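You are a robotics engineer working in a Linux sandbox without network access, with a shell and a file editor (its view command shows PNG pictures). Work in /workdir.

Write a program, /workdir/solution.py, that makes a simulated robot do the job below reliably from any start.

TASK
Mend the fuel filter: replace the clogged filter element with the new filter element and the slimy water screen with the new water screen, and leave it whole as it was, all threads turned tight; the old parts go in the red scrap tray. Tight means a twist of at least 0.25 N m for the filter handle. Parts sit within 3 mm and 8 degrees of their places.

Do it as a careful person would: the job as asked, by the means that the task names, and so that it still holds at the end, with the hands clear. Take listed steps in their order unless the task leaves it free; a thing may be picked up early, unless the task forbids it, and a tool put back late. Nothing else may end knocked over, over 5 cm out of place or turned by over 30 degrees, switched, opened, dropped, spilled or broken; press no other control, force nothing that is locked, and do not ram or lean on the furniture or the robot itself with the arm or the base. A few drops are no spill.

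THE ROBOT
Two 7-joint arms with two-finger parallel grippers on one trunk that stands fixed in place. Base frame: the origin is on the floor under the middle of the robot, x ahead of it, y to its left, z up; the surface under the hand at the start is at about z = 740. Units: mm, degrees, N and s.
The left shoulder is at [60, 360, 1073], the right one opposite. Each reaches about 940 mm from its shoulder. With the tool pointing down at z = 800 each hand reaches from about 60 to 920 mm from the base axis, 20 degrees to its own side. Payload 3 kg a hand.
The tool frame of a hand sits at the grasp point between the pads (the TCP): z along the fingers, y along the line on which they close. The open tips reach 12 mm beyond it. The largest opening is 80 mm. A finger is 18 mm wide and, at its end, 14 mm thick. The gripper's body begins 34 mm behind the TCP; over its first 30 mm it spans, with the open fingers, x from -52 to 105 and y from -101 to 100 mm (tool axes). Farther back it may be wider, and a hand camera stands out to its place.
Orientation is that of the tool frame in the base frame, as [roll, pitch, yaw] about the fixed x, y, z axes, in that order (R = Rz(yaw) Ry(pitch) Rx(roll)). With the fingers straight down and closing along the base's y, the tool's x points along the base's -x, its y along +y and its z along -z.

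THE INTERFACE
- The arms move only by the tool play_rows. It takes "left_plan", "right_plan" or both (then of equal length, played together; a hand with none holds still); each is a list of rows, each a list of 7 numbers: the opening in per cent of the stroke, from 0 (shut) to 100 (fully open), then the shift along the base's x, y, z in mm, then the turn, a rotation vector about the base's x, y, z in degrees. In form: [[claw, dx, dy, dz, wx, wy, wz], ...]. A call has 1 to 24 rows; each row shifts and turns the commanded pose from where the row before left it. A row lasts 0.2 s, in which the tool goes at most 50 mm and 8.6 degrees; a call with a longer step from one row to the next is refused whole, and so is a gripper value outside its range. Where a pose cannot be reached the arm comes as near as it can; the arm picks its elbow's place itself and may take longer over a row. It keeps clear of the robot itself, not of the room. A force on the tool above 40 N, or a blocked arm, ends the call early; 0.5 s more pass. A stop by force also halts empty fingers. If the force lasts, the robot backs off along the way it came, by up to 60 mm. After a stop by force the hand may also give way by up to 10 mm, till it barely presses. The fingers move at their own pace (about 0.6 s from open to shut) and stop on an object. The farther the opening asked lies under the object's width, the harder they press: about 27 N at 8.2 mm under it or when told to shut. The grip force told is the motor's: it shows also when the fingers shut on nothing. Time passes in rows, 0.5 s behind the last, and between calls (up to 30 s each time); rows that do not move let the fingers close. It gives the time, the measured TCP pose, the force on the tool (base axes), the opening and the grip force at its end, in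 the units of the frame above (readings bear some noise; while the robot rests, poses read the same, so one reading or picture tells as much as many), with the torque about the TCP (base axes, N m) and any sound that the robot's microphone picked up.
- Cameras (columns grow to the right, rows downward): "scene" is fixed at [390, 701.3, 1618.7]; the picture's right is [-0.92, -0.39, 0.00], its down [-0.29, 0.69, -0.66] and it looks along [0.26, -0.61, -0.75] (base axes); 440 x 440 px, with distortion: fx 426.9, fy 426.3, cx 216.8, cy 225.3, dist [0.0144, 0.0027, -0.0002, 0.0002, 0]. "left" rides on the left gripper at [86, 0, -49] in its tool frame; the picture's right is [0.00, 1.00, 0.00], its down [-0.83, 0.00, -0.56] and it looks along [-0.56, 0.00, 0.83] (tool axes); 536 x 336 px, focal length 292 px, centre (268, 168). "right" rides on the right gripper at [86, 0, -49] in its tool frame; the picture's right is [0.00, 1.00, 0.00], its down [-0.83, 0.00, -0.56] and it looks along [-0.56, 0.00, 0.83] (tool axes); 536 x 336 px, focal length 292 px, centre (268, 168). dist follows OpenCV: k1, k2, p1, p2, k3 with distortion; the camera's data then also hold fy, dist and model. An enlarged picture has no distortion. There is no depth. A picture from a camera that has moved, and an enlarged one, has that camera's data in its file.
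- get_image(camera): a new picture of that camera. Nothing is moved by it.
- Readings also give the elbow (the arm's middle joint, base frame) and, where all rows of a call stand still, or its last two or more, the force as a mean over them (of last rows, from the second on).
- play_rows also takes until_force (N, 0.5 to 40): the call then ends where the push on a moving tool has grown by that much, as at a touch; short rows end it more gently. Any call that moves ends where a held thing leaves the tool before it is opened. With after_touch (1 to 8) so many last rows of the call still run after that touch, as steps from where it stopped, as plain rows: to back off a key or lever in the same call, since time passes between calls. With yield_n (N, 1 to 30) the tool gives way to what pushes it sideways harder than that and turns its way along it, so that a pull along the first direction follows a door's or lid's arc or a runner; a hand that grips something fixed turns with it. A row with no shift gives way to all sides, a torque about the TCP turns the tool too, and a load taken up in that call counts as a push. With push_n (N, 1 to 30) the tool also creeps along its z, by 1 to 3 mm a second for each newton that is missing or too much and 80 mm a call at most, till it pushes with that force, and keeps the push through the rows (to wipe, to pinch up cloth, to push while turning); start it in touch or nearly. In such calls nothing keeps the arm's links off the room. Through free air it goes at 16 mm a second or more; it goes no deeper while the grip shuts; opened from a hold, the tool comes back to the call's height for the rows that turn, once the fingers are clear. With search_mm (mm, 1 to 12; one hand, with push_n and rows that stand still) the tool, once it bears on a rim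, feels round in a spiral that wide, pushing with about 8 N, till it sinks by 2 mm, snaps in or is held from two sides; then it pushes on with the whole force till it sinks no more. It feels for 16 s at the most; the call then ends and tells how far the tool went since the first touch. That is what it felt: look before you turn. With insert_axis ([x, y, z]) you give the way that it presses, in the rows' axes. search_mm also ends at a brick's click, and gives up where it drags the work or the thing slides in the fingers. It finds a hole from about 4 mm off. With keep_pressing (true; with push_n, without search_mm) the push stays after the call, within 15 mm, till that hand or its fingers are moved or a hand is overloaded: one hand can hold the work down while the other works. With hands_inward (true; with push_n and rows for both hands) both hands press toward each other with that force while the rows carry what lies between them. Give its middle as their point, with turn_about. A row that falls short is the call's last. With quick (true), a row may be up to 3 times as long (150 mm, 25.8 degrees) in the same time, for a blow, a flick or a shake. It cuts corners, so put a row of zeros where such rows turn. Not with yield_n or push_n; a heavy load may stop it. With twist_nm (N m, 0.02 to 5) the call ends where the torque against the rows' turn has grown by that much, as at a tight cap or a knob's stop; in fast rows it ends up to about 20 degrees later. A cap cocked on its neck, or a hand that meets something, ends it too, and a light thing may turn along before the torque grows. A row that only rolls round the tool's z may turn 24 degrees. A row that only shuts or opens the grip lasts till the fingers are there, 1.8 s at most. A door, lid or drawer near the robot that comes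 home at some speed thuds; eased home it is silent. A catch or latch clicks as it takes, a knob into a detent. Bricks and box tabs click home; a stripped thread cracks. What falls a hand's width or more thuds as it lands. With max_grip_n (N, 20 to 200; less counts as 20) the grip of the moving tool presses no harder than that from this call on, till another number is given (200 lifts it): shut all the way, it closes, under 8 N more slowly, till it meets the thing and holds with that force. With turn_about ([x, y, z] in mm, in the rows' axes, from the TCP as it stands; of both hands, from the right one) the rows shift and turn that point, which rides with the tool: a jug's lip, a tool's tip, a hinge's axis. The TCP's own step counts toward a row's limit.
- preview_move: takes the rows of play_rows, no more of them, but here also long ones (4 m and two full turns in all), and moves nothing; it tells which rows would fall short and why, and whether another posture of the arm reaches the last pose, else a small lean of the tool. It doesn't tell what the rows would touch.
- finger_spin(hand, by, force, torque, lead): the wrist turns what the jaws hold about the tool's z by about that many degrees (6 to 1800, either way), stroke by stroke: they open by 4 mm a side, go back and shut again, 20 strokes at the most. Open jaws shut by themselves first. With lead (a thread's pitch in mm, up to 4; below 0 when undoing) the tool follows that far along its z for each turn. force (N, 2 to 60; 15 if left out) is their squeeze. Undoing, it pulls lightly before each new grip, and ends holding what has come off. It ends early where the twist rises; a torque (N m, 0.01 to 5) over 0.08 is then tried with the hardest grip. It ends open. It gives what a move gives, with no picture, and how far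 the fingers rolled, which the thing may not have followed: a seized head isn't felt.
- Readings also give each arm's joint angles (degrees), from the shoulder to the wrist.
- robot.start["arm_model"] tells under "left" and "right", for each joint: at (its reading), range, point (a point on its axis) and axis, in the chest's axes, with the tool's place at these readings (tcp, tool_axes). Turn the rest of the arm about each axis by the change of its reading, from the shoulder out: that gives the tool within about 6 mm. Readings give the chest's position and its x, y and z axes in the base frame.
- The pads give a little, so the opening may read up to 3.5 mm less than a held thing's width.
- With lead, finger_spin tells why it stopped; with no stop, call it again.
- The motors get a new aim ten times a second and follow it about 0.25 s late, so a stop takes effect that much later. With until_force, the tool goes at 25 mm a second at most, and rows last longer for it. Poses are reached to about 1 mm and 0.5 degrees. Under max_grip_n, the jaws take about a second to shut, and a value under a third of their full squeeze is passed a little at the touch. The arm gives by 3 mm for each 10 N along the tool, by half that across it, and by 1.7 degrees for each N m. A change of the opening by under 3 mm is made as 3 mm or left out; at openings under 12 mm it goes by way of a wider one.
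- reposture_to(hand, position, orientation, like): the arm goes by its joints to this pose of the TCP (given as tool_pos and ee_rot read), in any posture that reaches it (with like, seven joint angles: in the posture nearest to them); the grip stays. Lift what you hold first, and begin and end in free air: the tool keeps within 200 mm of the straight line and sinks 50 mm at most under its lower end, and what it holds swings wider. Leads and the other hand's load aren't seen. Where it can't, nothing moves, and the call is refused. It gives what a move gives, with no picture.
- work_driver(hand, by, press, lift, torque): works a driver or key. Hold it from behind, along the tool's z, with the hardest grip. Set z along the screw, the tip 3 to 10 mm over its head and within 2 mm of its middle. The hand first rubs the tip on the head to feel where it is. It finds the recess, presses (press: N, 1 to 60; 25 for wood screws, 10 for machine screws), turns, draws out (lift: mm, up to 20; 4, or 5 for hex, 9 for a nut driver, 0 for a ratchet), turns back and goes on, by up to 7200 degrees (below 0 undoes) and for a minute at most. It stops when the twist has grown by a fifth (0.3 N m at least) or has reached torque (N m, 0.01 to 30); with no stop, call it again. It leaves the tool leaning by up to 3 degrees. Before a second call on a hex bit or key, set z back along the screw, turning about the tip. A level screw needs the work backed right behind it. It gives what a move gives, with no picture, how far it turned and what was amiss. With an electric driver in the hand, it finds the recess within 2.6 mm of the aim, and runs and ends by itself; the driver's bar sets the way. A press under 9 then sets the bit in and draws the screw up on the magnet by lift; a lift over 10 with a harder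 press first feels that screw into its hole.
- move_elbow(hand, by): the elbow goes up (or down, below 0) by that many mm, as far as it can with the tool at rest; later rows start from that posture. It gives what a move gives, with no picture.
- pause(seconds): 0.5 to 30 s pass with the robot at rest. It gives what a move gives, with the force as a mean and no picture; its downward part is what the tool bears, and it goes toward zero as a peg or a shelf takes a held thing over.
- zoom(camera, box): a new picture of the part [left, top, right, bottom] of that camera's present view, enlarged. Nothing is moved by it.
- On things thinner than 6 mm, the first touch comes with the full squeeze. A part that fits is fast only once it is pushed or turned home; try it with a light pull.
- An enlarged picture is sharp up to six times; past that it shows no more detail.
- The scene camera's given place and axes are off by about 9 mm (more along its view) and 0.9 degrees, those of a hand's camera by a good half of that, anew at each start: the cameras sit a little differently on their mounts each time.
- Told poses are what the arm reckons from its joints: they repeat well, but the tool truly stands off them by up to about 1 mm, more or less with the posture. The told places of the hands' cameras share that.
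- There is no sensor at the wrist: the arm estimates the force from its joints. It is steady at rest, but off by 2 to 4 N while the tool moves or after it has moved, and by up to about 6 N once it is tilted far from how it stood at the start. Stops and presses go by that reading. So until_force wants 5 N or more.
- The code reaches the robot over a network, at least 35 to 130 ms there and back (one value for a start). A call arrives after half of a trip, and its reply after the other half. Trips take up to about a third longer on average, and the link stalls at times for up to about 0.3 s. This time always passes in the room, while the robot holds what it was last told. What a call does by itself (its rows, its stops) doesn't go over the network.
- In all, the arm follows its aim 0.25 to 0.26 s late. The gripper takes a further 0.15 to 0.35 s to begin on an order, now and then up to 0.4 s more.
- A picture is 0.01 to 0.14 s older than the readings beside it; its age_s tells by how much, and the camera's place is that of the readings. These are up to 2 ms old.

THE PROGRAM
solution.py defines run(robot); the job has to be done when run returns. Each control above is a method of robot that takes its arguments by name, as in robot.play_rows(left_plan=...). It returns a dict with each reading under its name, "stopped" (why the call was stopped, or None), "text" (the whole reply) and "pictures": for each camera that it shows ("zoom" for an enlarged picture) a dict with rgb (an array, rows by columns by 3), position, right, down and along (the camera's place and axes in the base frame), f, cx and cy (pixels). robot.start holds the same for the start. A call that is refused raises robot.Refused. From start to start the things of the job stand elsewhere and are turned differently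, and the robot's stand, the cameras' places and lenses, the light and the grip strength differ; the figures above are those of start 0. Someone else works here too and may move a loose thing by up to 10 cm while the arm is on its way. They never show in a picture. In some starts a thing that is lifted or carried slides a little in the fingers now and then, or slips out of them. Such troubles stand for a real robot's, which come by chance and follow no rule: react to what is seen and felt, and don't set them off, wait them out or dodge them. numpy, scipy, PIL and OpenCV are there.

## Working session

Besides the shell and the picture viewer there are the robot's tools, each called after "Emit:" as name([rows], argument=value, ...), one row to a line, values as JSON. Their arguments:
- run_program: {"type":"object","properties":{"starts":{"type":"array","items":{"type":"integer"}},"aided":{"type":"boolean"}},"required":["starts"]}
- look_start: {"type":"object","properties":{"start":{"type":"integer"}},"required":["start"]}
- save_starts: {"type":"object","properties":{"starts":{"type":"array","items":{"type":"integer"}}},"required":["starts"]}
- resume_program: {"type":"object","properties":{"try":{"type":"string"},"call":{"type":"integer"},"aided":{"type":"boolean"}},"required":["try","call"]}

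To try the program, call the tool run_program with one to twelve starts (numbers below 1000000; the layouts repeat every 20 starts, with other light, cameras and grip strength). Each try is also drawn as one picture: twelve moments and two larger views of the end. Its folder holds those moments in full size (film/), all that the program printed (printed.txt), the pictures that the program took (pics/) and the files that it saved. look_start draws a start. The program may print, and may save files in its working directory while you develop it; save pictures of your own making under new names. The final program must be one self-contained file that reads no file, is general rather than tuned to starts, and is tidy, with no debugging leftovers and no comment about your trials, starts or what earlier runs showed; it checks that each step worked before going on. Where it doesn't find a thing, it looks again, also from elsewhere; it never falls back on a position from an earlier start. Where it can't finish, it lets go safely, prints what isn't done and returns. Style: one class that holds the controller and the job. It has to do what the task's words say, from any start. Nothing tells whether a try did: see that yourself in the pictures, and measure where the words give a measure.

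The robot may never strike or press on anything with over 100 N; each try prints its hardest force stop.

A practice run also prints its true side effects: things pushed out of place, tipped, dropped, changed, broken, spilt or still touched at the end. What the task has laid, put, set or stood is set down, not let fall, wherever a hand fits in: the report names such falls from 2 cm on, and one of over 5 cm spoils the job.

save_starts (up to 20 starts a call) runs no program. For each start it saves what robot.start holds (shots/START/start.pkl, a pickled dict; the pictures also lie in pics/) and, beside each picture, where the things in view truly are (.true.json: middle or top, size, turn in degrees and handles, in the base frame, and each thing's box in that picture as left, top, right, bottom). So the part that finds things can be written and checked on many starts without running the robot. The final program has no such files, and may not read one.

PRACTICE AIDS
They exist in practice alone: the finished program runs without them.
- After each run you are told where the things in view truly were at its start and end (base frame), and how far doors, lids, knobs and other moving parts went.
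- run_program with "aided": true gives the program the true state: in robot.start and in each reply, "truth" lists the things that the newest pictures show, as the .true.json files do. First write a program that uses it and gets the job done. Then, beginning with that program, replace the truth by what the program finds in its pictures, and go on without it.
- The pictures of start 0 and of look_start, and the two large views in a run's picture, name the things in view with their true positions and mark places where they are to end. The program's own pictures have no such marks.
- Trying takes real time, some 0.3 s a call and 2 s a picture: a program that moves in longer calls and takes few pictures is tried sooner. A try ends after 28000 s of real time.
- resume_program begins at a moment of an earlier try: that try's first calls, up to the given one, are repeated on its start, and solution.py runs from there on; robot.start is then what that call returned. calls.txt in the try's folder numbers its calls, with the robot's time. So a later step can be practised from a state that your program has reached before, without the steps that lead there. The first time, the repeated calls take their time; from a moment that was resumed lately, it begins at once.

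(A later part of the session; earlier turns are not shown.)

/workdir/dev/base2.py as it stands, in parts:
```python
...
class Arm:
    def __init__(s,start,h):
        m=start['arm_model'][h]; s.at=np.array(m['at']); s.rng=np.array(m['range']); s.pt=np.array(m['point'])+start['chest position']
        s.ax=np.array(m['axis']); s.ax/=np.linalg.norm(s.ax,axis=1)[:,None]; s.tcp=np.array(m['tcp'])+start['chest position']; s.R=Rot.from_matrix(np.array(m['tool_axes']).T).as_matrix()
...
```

View /workdir/dev/m.png

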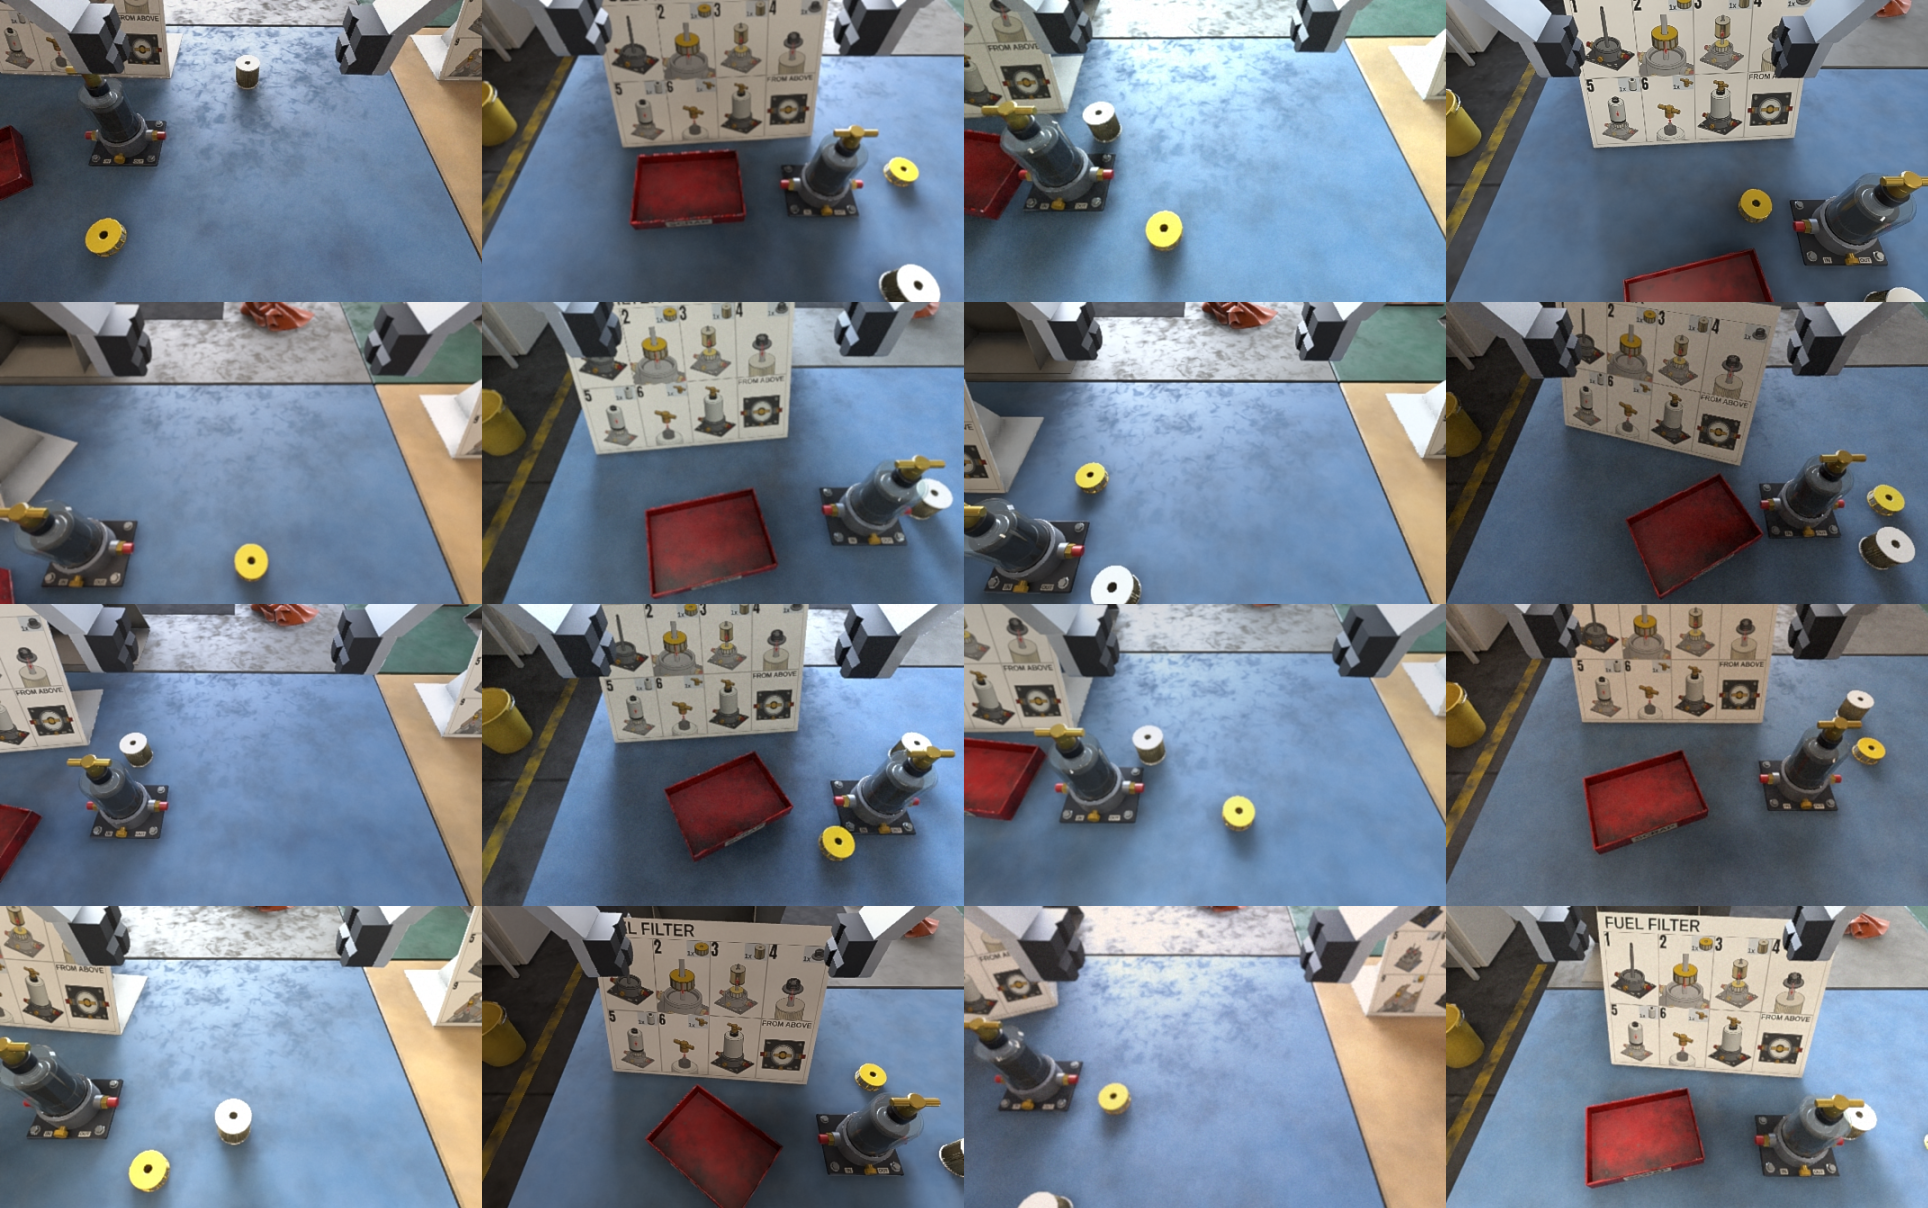

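```bash
cd /workdir; mkdir -p src; cat > src/a_geometry.py <<'E'
"""Mends the fuel filter: a new water screen and a new element go in, the old ones go to the scrap tray.

Every thing is a small model of boxes and cylinders.  The models are fitted to the edges in the hand
cameras' pictures, and the same models keep the planned moves clear of the things.  Units are mm,
degrees and N; a pose is a 4 x 4 matrix.
"""
import itertools
from types import SimpleNamespace as Record

import cv2
import numpy as np
from scipy.ndimage import map_coordinates
from scipy.spatial.transform import Rotation


# ---------------------------------------------------------------------------------------------- poses

def shift(x=0.0, y=0.0, z=0.0):
    pose = np.eye(4)
    pose[:3, 3] = x, y, z
    return pose


def motion(step):
    """The pose of a six-vector: a shift and a rotation vector."""
    pose = shift(*step[:3])
    pose[:3, :3] = cv2.Rodrigues(np.radians(np.array(step[3:], float)))[0]
    return pose


def turn(x=0.0, y=0.0, z=0.0):
    return motion([0, 0, 0, x, y, z])


def apply(pose, points):
    return points @ np.swapaxes(pose[..., :3, :3], -1, -2) + pose[..., None, :3, 3]


def inverse(pose):
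    return np.linalg.inv(pose)


def difference(start, end):
    """The shift and the rotation vector, both in base axes, that lead from one pose to another."""
    spin = Rotation.from_matrix(end[..., :3, :3] @ np.swapaxes(start[..., :3, :3], -1, -2))
    return np.concatenate([end[..., :3, 3] - start[..., :3, 3], spin.as_rotvec(degrees=True)], -1)


def moved(pose, step):
    """The pose after a shift and a turn about its own origin, both in base axes."""
    result = turn(*step[3:]) @ pose
    result[:3, 3] = pose[:3, 3] + step[:3]
    return result


def at_height(pose, z):
    return shift(z=z - pose[2, 3]) @ pose


def between(start, end, mm, degrees):
    """Poses along the straight way from start to end, no farther apart than given."""
    step = difference(start, end)
    count = int(np.ceil(max(np.linalg.norm(step[:3]) / mm, np.linalg.norm(step[3:]) / degrees, 1e-3)))
    return [moved(start, step * (i + 1) / count) for i in range(count)]


def tilt_of(pose):
    return np.degrees(np.arccos(np.clip(pose[2, 2], -1, 1)))


# --------------------------------------------------------------------------------------------- solids

def box(x, y, z, frame=np.eye(4), drawn=True):
    low, high = np.transpose([x, y, z]).astype(float)
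    return Record(round=False, frame=frame @ shift(*(low + high) / 2), half=(high - low) / 2,
                  drawn=drawn, opaque=True)


def cylinder(radius, z, frame=np.eye(4), drawn=True, opaque=True):
    solid = box((-radius, radius), (-radius, radius), z, frame, drawn)
    solid.round, solid.opaque = True, opaque
    return solid


def placed(shape, pose, grow=0.0):
    return [Record(**dict(vars(s), frame=pose @ s.frame, half=s.half + grow)) for s in shape]


def distance(solid, points):
    """Signed distance of points from a solid."""
    local = np.abs((points - solid.frame[:3, 3]) @ solid.frame[:3, :3])
    if solid.round:
        out = np.stack([np.hypot(local[..., 0], local[..., 1]), local[..., 2]], -1) - solid.half[1:]
    else:
        out = local - solid.half
    return np.linalg.norm(np.maximum(out, 0), axis=-1) + np.minimum(out.max(-1), 0)


def skin(shape, step):
    """Points on the surface of a shape, about a step apart."""
    clouds = []
    for solid in shape:
        x, y, z = (np.linspace(-h, h, int(2 * h / step) + 2) for h in solid.half)
        if solid.round:
            angles = np.linspace(0, 2 * np.pi, int(2 * np.pi * x[-1] / step) + 6, endpoint=False)
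            ring = np.c_[np.cos(angles), np.sin(angles)]
            levels = [(x[-1], level) for level in z] + list(itertools.product(x[:-1][x[:-1] >= 0], z[[0, -1]]))
            points = np.vstack([np.c_[ring * radius, np.full(len(ring), level)] for radius, level in levels])
        else:
            points = np.stack(np.meshgrid(x, y, z), -1).reshape(-1, 3)
            points = points[np.isclose(np.abs(points), solid.half).any(1)]
        clouds.append(apply(solid.frame, points))
    return np.vstack(clouds)


def hidden(shape, points, eye, grow=-0.3):
    """Which points cannot be seen from the eye because the shape is in the way."""
    result = np.zeros(len(points), bool)
    for solid in shape:
        half = solid.half + grow
        if not solid.opaque or half.min() <= 0:
            continue
        start = (points - solid.frame[:3, 3]) @ solid.frame[:3, :3]
        way = (eye - points) @ solid.frame[:3, :3] + 1e-9
        ends = np.sort([(-half - start) / way, (half - start) / way], 0)
        enter, leave = np.maximum(ends[0].max(1), 0), np.minimum(ends[1].min(1), 1)
        if solid.round:
            speed = (way[:, :2] ** 2).sum(1)
            middle = -(start[:, :2] * way[:, :2]).sum(1) / speed
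            width = np.sqrt(np.maximum(middle ** 2 - ((start[:, :2] ** 2).sum(1) - half[0] ** 2) / speed, 0))
            enter, leave = np.maximum(enter, middle - width), np.minimum(leave, middle + width)
        result |= enter < leave
    return result


def outline(shape, eye, step):
    """Points on the rims, corners and flanks of a shape that the eye sees, and the lines' directions."""
    points, ways = [], []
    for solid in shape:
        if not solid.drawn:
            continue
        half, lines, local = solid.half, [], []
        if solid.round:
            angles = np.linspace(0, 2 * np.pi, int(2 * np.pi * half[0] / step) + 4, endpoint=False)
            ring = np.c_[np.cos(angles), np.sin(angles), 0 * angles]
            local += [(ring * half + [0, 0, z], np.cross([0, 0, 1], ring)) for z in {-half[2], half[2]}]
            x, y, _ = (eye - solid.frame[:3, 3]) @ solid.frame[:3, :3]
            if np.hypot(x, y) > half[0]:
                flanks = np.arctan2(y, x) + np.array([-1, 1]) * np.arccos(half[0] / np.hypot(x, y))
                lines = [(half * [np.cos(a), np.sin(a), 0], 2) for a in flanks]
        else:
            lines = [(half * np.roll([0, a, b], axis), axis) for axis in range(3) for a in (-1, 1) for b in (-1, 1)]
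        for middle, axis in lines:
            count = int(2 * half[axis] / step)
            way = np.tile(np.eye(3)[axis], (count, 1))
            local.append((middle + way * (np.arange(count)[:, None] - (count - 1) / 2) * step, way))
        points += [apply(solid.frame, p) for p, _ in local]
        ways += [w @ solid.frame[:3, :3].T for _, w in local]
    points, ways = np.vstack(points), np.vstack(ways)
    seen = ~hidden(shape, points, eye)
    return points[seen], ways[seen]


E
cat > src/c_vision.py <<'E'
# --------------------------------------------------------------------------------------------- vision

def ramp(value, low, high):
    return np.clip((value - low) / (high - low), 0, 1)


def make_view(picture, hand, fingers):
    """A picture with its camera, its colour classes and the solids that ride in front of the lens."""
    camera = shift(*picture["position"])
    camera[:3, :3] = Rotation.from_matrix(np.c_[picture["right"], picture["down"], picture["along"]]).as_matrix()
    red, green, blue = np.moveaxis(picture["rgb"].astype(np.float32), -1, 0)
    image = np.dstack([(red + green + blue) / 3, 1.5 * (blue - red), 1.5 * green - 0.75 * (red + blue)])
    r, g, b = (np.log(cv2.GaussianBlur(c, (0, 0), 1.0) + 8) for c in (red, green, blue))
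    table = b - r > 0.2
    if table.mean() < 0.03:
        table = b - r >= np.percentile(b - r, 97)
    blueness = b - r - np.median((b - r)[table])
    light = g - np.median(g[table])
    around = cv2.medianBlur(np.uint8(np.clip(128 + 60 * light[::4, ::4], 0, 255)), 15).astype(np.float32)
    contrast = light - (cv2.resize(around, light.shape[::-1]) - 128) / 60
    foreign = ramp(-blueness, 0.14, 0.28)
    colours = dict(foreign=foreign,
                   yellow=ramp(-blueness, 0.65, 0.9) * ramp(g - r, -0.5, -0.35),
                   red=ramp(r - g, 0.4, 0.7),
                   white=foreign * ramp(blueness, -0.8, -0.6) * ramp(light, -0.2, 0.2),
                   dark=np.maximum(foreign, ramp(-contrast, 0.6, 0.9)) * ramp(-light, -0.3, 0.1),
                   steel=np.maximum(ramp(-blueness, 0.08, 0.2), ramp(np.abs(contrast), 0.25, 0.5)))
    return Record(hand=hand, told=camera, camera=camera, f=picture["f"], image=image, colours=colours,
                  centre=np.array([picture["cx"], picture["cy"]]) - 0.5, fingers=fingers, blurred={})


def project(view, points, camera=None):
    """The pixels of points; points behind the lens land far outside the picture."""
    camera = view.camera if camera is None else camera
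    local = (points - camera[:3, 3]) @ camera[:3, :3]
    return np.where(local[..., 2:] > 20, view.centre + view.f * local[..., :2] / np.maximum(local[..., 2:], 20), -1e4)


def in_picture(view, pixels, border=2):
    return ((pixels >= border) & (pixels <= np.array(view.image.shape[1::-1]) - 1 - border)).all(-1)


def pick(image, pixels):
    """The image's values at the nearest pixels."""
    column, row = np.moveaxis(np.rint(pixels).astype(int), -1, 0)
    return image[np.clip(row, 0, image.shape[0] - 1), np.clip(column, 0, image.shape[1] - 1)]


def blurred(view, sigma):
    if sigma not in view.blurred:
        view.blurred[sigma] = cv2.GaussianBlur(view.image, (0, 0), sigma)
    return view.blurred[sigma]


def in_sight(view, points, others):
    return in_picture(view, project(view, points)) & ~hidden(view.fingers + others, points, view.camera[:3, 3], 0.5)


def seen_outline(view, shape, others, spacing):
    """The shape's outline in a view: points, their pixels and the normals in the picture."""
    eye = view.camera[:3, 3]
    step = spacing * np.linalg.norm(shape[0].frame[:3, 3] - eye) / view.f
    points, ways = outline(shape, eye, step)
    seen = in_sight(view, points, others)
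    points, ways = points[seen], ways[seen]
    pixels = project(view, points)
    along = project(view, points + 0.1 * ways) - pixels
    return points, pixels, along[:, ::-1] * [1, -1] / (np.linalg.norm(along, axis=1, keepdims=True) + 1e-9)


def find_edges(view, pixels, normals, reach):
    """How far along each normal the likeliest edge lies, and how clear it is (0 to 1)."""
    offsets = np.arange(-reach - 1.5, reach + 1.6, 0.5)
    tangents = normals[:, ::-1] * [1, -1]
    spots = (pixels[:, None, None] + offsets[:, None, None] * normals[:, None, None]
             + np.array([-1.0, 1.0])[:, None] * tangents[:, None, None])
    image = blurred(view, 0.7)
    values = np.stack([map_coordinates(image[..., c], [spots[..., 1], spots[..., 0]], order=1, mode="nearest")
                       for c in range(3)], -1)
    profile = values.mean(2)
    across = np.linalg.norm(profile[:, 2:] - profile[:, :-2], axis=-1)
    along = np.linalg.norm(values[:, 2:-2, 1] - values[:, 2:-2, 0], axis=-1) / 2
    before, here, after = across[:, :-2], across[:, 1:-1], across[:, 2:]
    clear = ramp(here - along, 1.5, 8) * (here >= before) * (here > after)
    best = np.argmax(clear * here ** 0.3 * np.exp(-0.5 * (offsets[2:-2] / reach) ** 2), 1)
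    before, here, after, clear = (a[np.arange(len(best)), best] for a in (before, here, after, clear))
    fine = np.clip(0.25 * (after - before) / np.maximum(2 * here - before - after, 1e-6), -0.25, 0.25)
    return offsets[2:-2][best] + fine, clear


def fit(views, shape, pose, spread, others=(), frame=None, mounts=None, reaches=(5, 3, 2)):
    """Moves a shape onto the edges in the views.

    It may move by about `spread` (three shifts, three turns) in the axes of `frame`.  If `mounts` holds a
    six-vector for each hand, the cameras' errors on their mounts are fitted too and written back there.
    """
    frame = shift(*pose[:3, 3]) if frame is None else frame
    hands = sorted(mounts or ())
    state = np.concatenate([np.zeros(6)] + [mounts[hand] for hand in hands])
    prior = 1 / np.concatenate([spread] + [MOUNT_SPREAD] * len(hands)) ** 2
    inner = inverse(frame) @ pose

    def camera_of(view, x):
        return view.told @ motion(x[6 + 6 * hands.index(view.hand):][:6]) if hands else view.camera

    for reach in reaches:
        now = frame @ motion(state[:6]) @ inner
        marks, weights = [], []
        for view in views:
            view.camera = camera_of(view, state)
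            points, pixels, normals = seen_outline(view, placed(shape, now), list(others), 3)
            offsets, clear = find_edges(view, pixels, normals, reach)
            marks.append((view, apply(inverse(now), points), normals, (pixels * normals).sum(1) + offsets))
            weights.append(clear * min(2, 100 / max(len(points), 1)))

        def errors(x):
            trial = frame @ motion(x[:6]) @ inner
            return np.concatenate([(project(v, apply(trial, p), camera_of(v, x)) * n).sum(1) - goal
                                   for v, p, n, goal in marks])

        error = errors(state)
        slopes = np.stack([(errors(state + 0.01 * unit) - error) * 100 for unit in np.eye(len(state))], 1)
        step = np.zeros(len(state))
        for _ in range(5):
            weighted = slopes.T * np.concatenate(weights) / (1 + (3 * (error + slopes @ step) / reach) ** 2)
            step = -np.linalg.solve(weighted @ slopes + np.diag(prior), weighted @ error + prior * state)
        state += step
    for view in views:
        view.camera = camera_of(view, state)
    for i, hand in enumerate(hands):
        mounts[hand] = state[6 + 6 * i:12 + 6 * i]
    return frame @ motion(state[:6]) @ inner


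E
cat > dev/lib.py <<'E'
import glob,pickle,json,sys,time
src=''.join(open(f).read() for f in sorted(glob.glob('/workdir/src/*.py')))
exec(compile(src,'/workdir/dev/_all.py','exec')); open('/workdir/dev/_all.py','w').write(src)
np.set_printoptions(precision=1,suppress=True,linewidth=160)
def rgb_of(view):
    L,b,g=np.moveaxis(view.image,-1,0); G=L+g/1.5*2/3; s=3*L-G
    return np.clip(np.dstack([(s+b/1.5)/2,G,(s-b/1.5)/2]),0,255).astype(np.uint8)
def draw(view,shapes,S=2,crop=None,gamma=.75,others=()):
    im=cv2.resize((255*(rgb_of(view)/255)**gamma).astype(np.uint8),None,fx=S,fy=S,interpolation=cv2.INTER_CUBIC)
    allp=[]
    for sh in shapes:
        p,px,n=seen_outline(view,sh,list(others),4); o,c=find_edges(view,px,n,2); allp.append(px)
        for q,ok in zip((px+.5)*S,(c>.3)&(abs(o)<1.2)): cv2.circle(im,(int(q[0]),int(q[1])),1,(0,255,0) if ok else (0,0,255),-1)
    if crop:
        px=np.vstack(allp)
        if len(px)==0: return np.zeros((crop,crop,3),np.uint8)
        c=(px.min(0)+px.max(0))/2*S; r=max(np.ptp(px,axis=0).max()*S/2*1.3,20)
        im=cv2.warpAffine(im,np.array([[1,0,r-c[0]],[0,1,r-c[1]]])*crop/(2*r),(crop,crop),flags=cv2.INTER_LINEAR)
    return im
def sheet(ims,cols,out='/workdir/dev/m.png'):
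    H=max(i.shape[0] for i in ims);W=max(i.shape[1] for i in ims)
    M=np.zeros((H*-(-len(ims)//cols),W*cols,3),np.uint8)
    for k,i in enumerate(ims): M[k//cols*H:k//cols*H+i.shape[0],k%cols*W:k%cols*W+i.shape[1]]=i
    cv2.imwrite(out,M)
E
cat > src/b_models.py <<'E'
# --------------------------------------------------------------------------------------------- models

MOUNT_SPREAD = np.array([4, 4, 5, 0.5, 0.5, 0.5])
E
cat > dev/dims.py <<'E'
exec(open('/workdir/dev/lib.py').read())
from scipy.optimize import least_squares
names=['003_start5/side','003_start5/top','005_start5/side','005_start5/top','007_start5/side','007_start5/top','007_start5/spr2','008_start5/a','008_start5/e']
state=['full','full','cover','cover','spring','spring','element','element','screen']
V=[make_view(pickle.load(open(f'runs/{n}.pkl','rb'))[0],'left' if '008' in n else 'right',[]) for n in names]
D=dict(px=56,py=60,ph=6,br=44,bh=50,bi=38,fz=27,cr=8,c0=66,c1=78,n0=56,nr=11,sh=160,tr=4.7,er=28,kr=16,k0=145,hr=11,bz=182,bar=5.5,gr=35.5,g1=145,fr=20,f1=125,sr=12.5,s2=27)
def shape(D,st):
    d=Record(**D); Y=shift(z=d.fz)@turn(x=-90)
    s=[box((-d.px,d.px),(-d.py,d.py),(0,d.ph)),cylinder(d.br,(d.ph,d.bh)),cylinder(d.bi,(d.bh,d.bh)),cylinder(6,(d.bh,d.sh)),cylinder(d.tr,(d.sh,174)),
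       cylinder(d.cr,(d.c0,d.c1),Y),cylinder(d.cr,(-d.c1,-d.c0),Y),cylinder(d.nr,(-d.c0,d.c0),Y,drawn=False),cylinder(9,(40,62),shift(z=20)@turn(y=-90),drawn=False)]
    s+=[cylinder(d.s2,(42,66))]
    if st!='screen': s+=[cylinder(d.er,(66,122))]
    if st in('full','cover','spring'): s+=[cylinder(d.fr,(122,d.f1)),cylinder(d.sr,(d.f1,140))]
    if st in('full','cover'): s+=[cylinder(d.kr,(d.k0,161)),cylinder(d.gr,(50,d.g1),opaque=False)]
    if st=='full': s+=[cylinder(d.hr,(161,189)),cylinder(d.bar,(-30,30),shift(z=d.bz)@turn(x=90))]
    return s
T=shift(640,10,740); M={'left':np.zeros(6),'right':np.zeros(6)}
for v,st in zip(V,state): v.fingers=[box((-300,300),(105,300),(99,101),v.camera,drawn=False)] if 0 else []
if __name__=='__main__':
  for reach in (12,10,8,6,5,4,3,3,2,2):
    marks=[]
    for v,st in zip(V,state):
        v.camera=v.told@motion(M[v.hand]); sh=placed(shape(D,st),T); eye=v.camera[:3,3]
        for k,so in enumerate(sh):
            if not so.drawn: continue
            p,w=outline([so],eye,2.); ok=~hidden(sh,p,eye)&in_picture(v,project(v,p)); p,w=p[ok],w[ok]
            if not len(p): continue
            px=project(v,p); al=project(v,p+.1*w)-px; n=al[:,::-1]*[1,-1]/np.linalg.norm(al,axis=1,keepdims=True)
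            o,c=find_edges(v,px,n,reach); marks.append((v,st,k,apply(inverse(so.frame),p)/np.maximum(so.half,1e-6),n,(px*n).sum(1)+o,c))
    keys=list(D); x0=np.r_[M['left'],M['right'],[D[k] for k in keys]]
    def res(x):
        DD=dict(zip(keys,x[12:])); S={st:placed(shape(DD,st),T) for st in set(state)}; out=[(x-x0)*.3]
        for v,st,k,u,n,g,c in marks:
            so=S[st][k]; out.append(c*((project(v,apply(so.frame,u*so.half),v.told@motion(x[:6] if v.hand=='left' else x[6:12]))*n).sum(1)-g))
        return np.concatenate(out)
    x=least_squares(res,x0,loss='cauchy',f_scale=reach/3,max_nfev=6).x; M={'left':x[:6],'right':x[6:12]}
    if reach<10: D=dict(zip(keys,x[12:]))
  print(M,{k:round(float(v),1) for k,v in D.items()})
  for v in V: v.camera=v.told@motion(M[v.hand])
  sheet([draw(v,[placed(shape(D,st),T)],3,600) for v,st in zip(V,state)],3)
E
time python3 dev/dims.py
```

```text
Traceback (most recent call last):
  File "/workdir/dev/dims.py", line 26, in <module>
    p,w=outline([so],eye,2.); ok=~hidden(sh,p,eye)&in_picture(v,project(v,p)); p,w=p[ok],w[ok]
        ~~~~~~~^^^^^^^^^^^^^
  File "/workdir/dev/_all.py", line 144, in outline
    angles = np.linspace(0, 2 * np.pi, int(2 * np.pi * half[0] / step) + 4, endpoint=False)
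ValueError: Number of samples, -12, must be non-negative.

real	0m6.240s
user	0m7.021s
sys	0m0.264s
```

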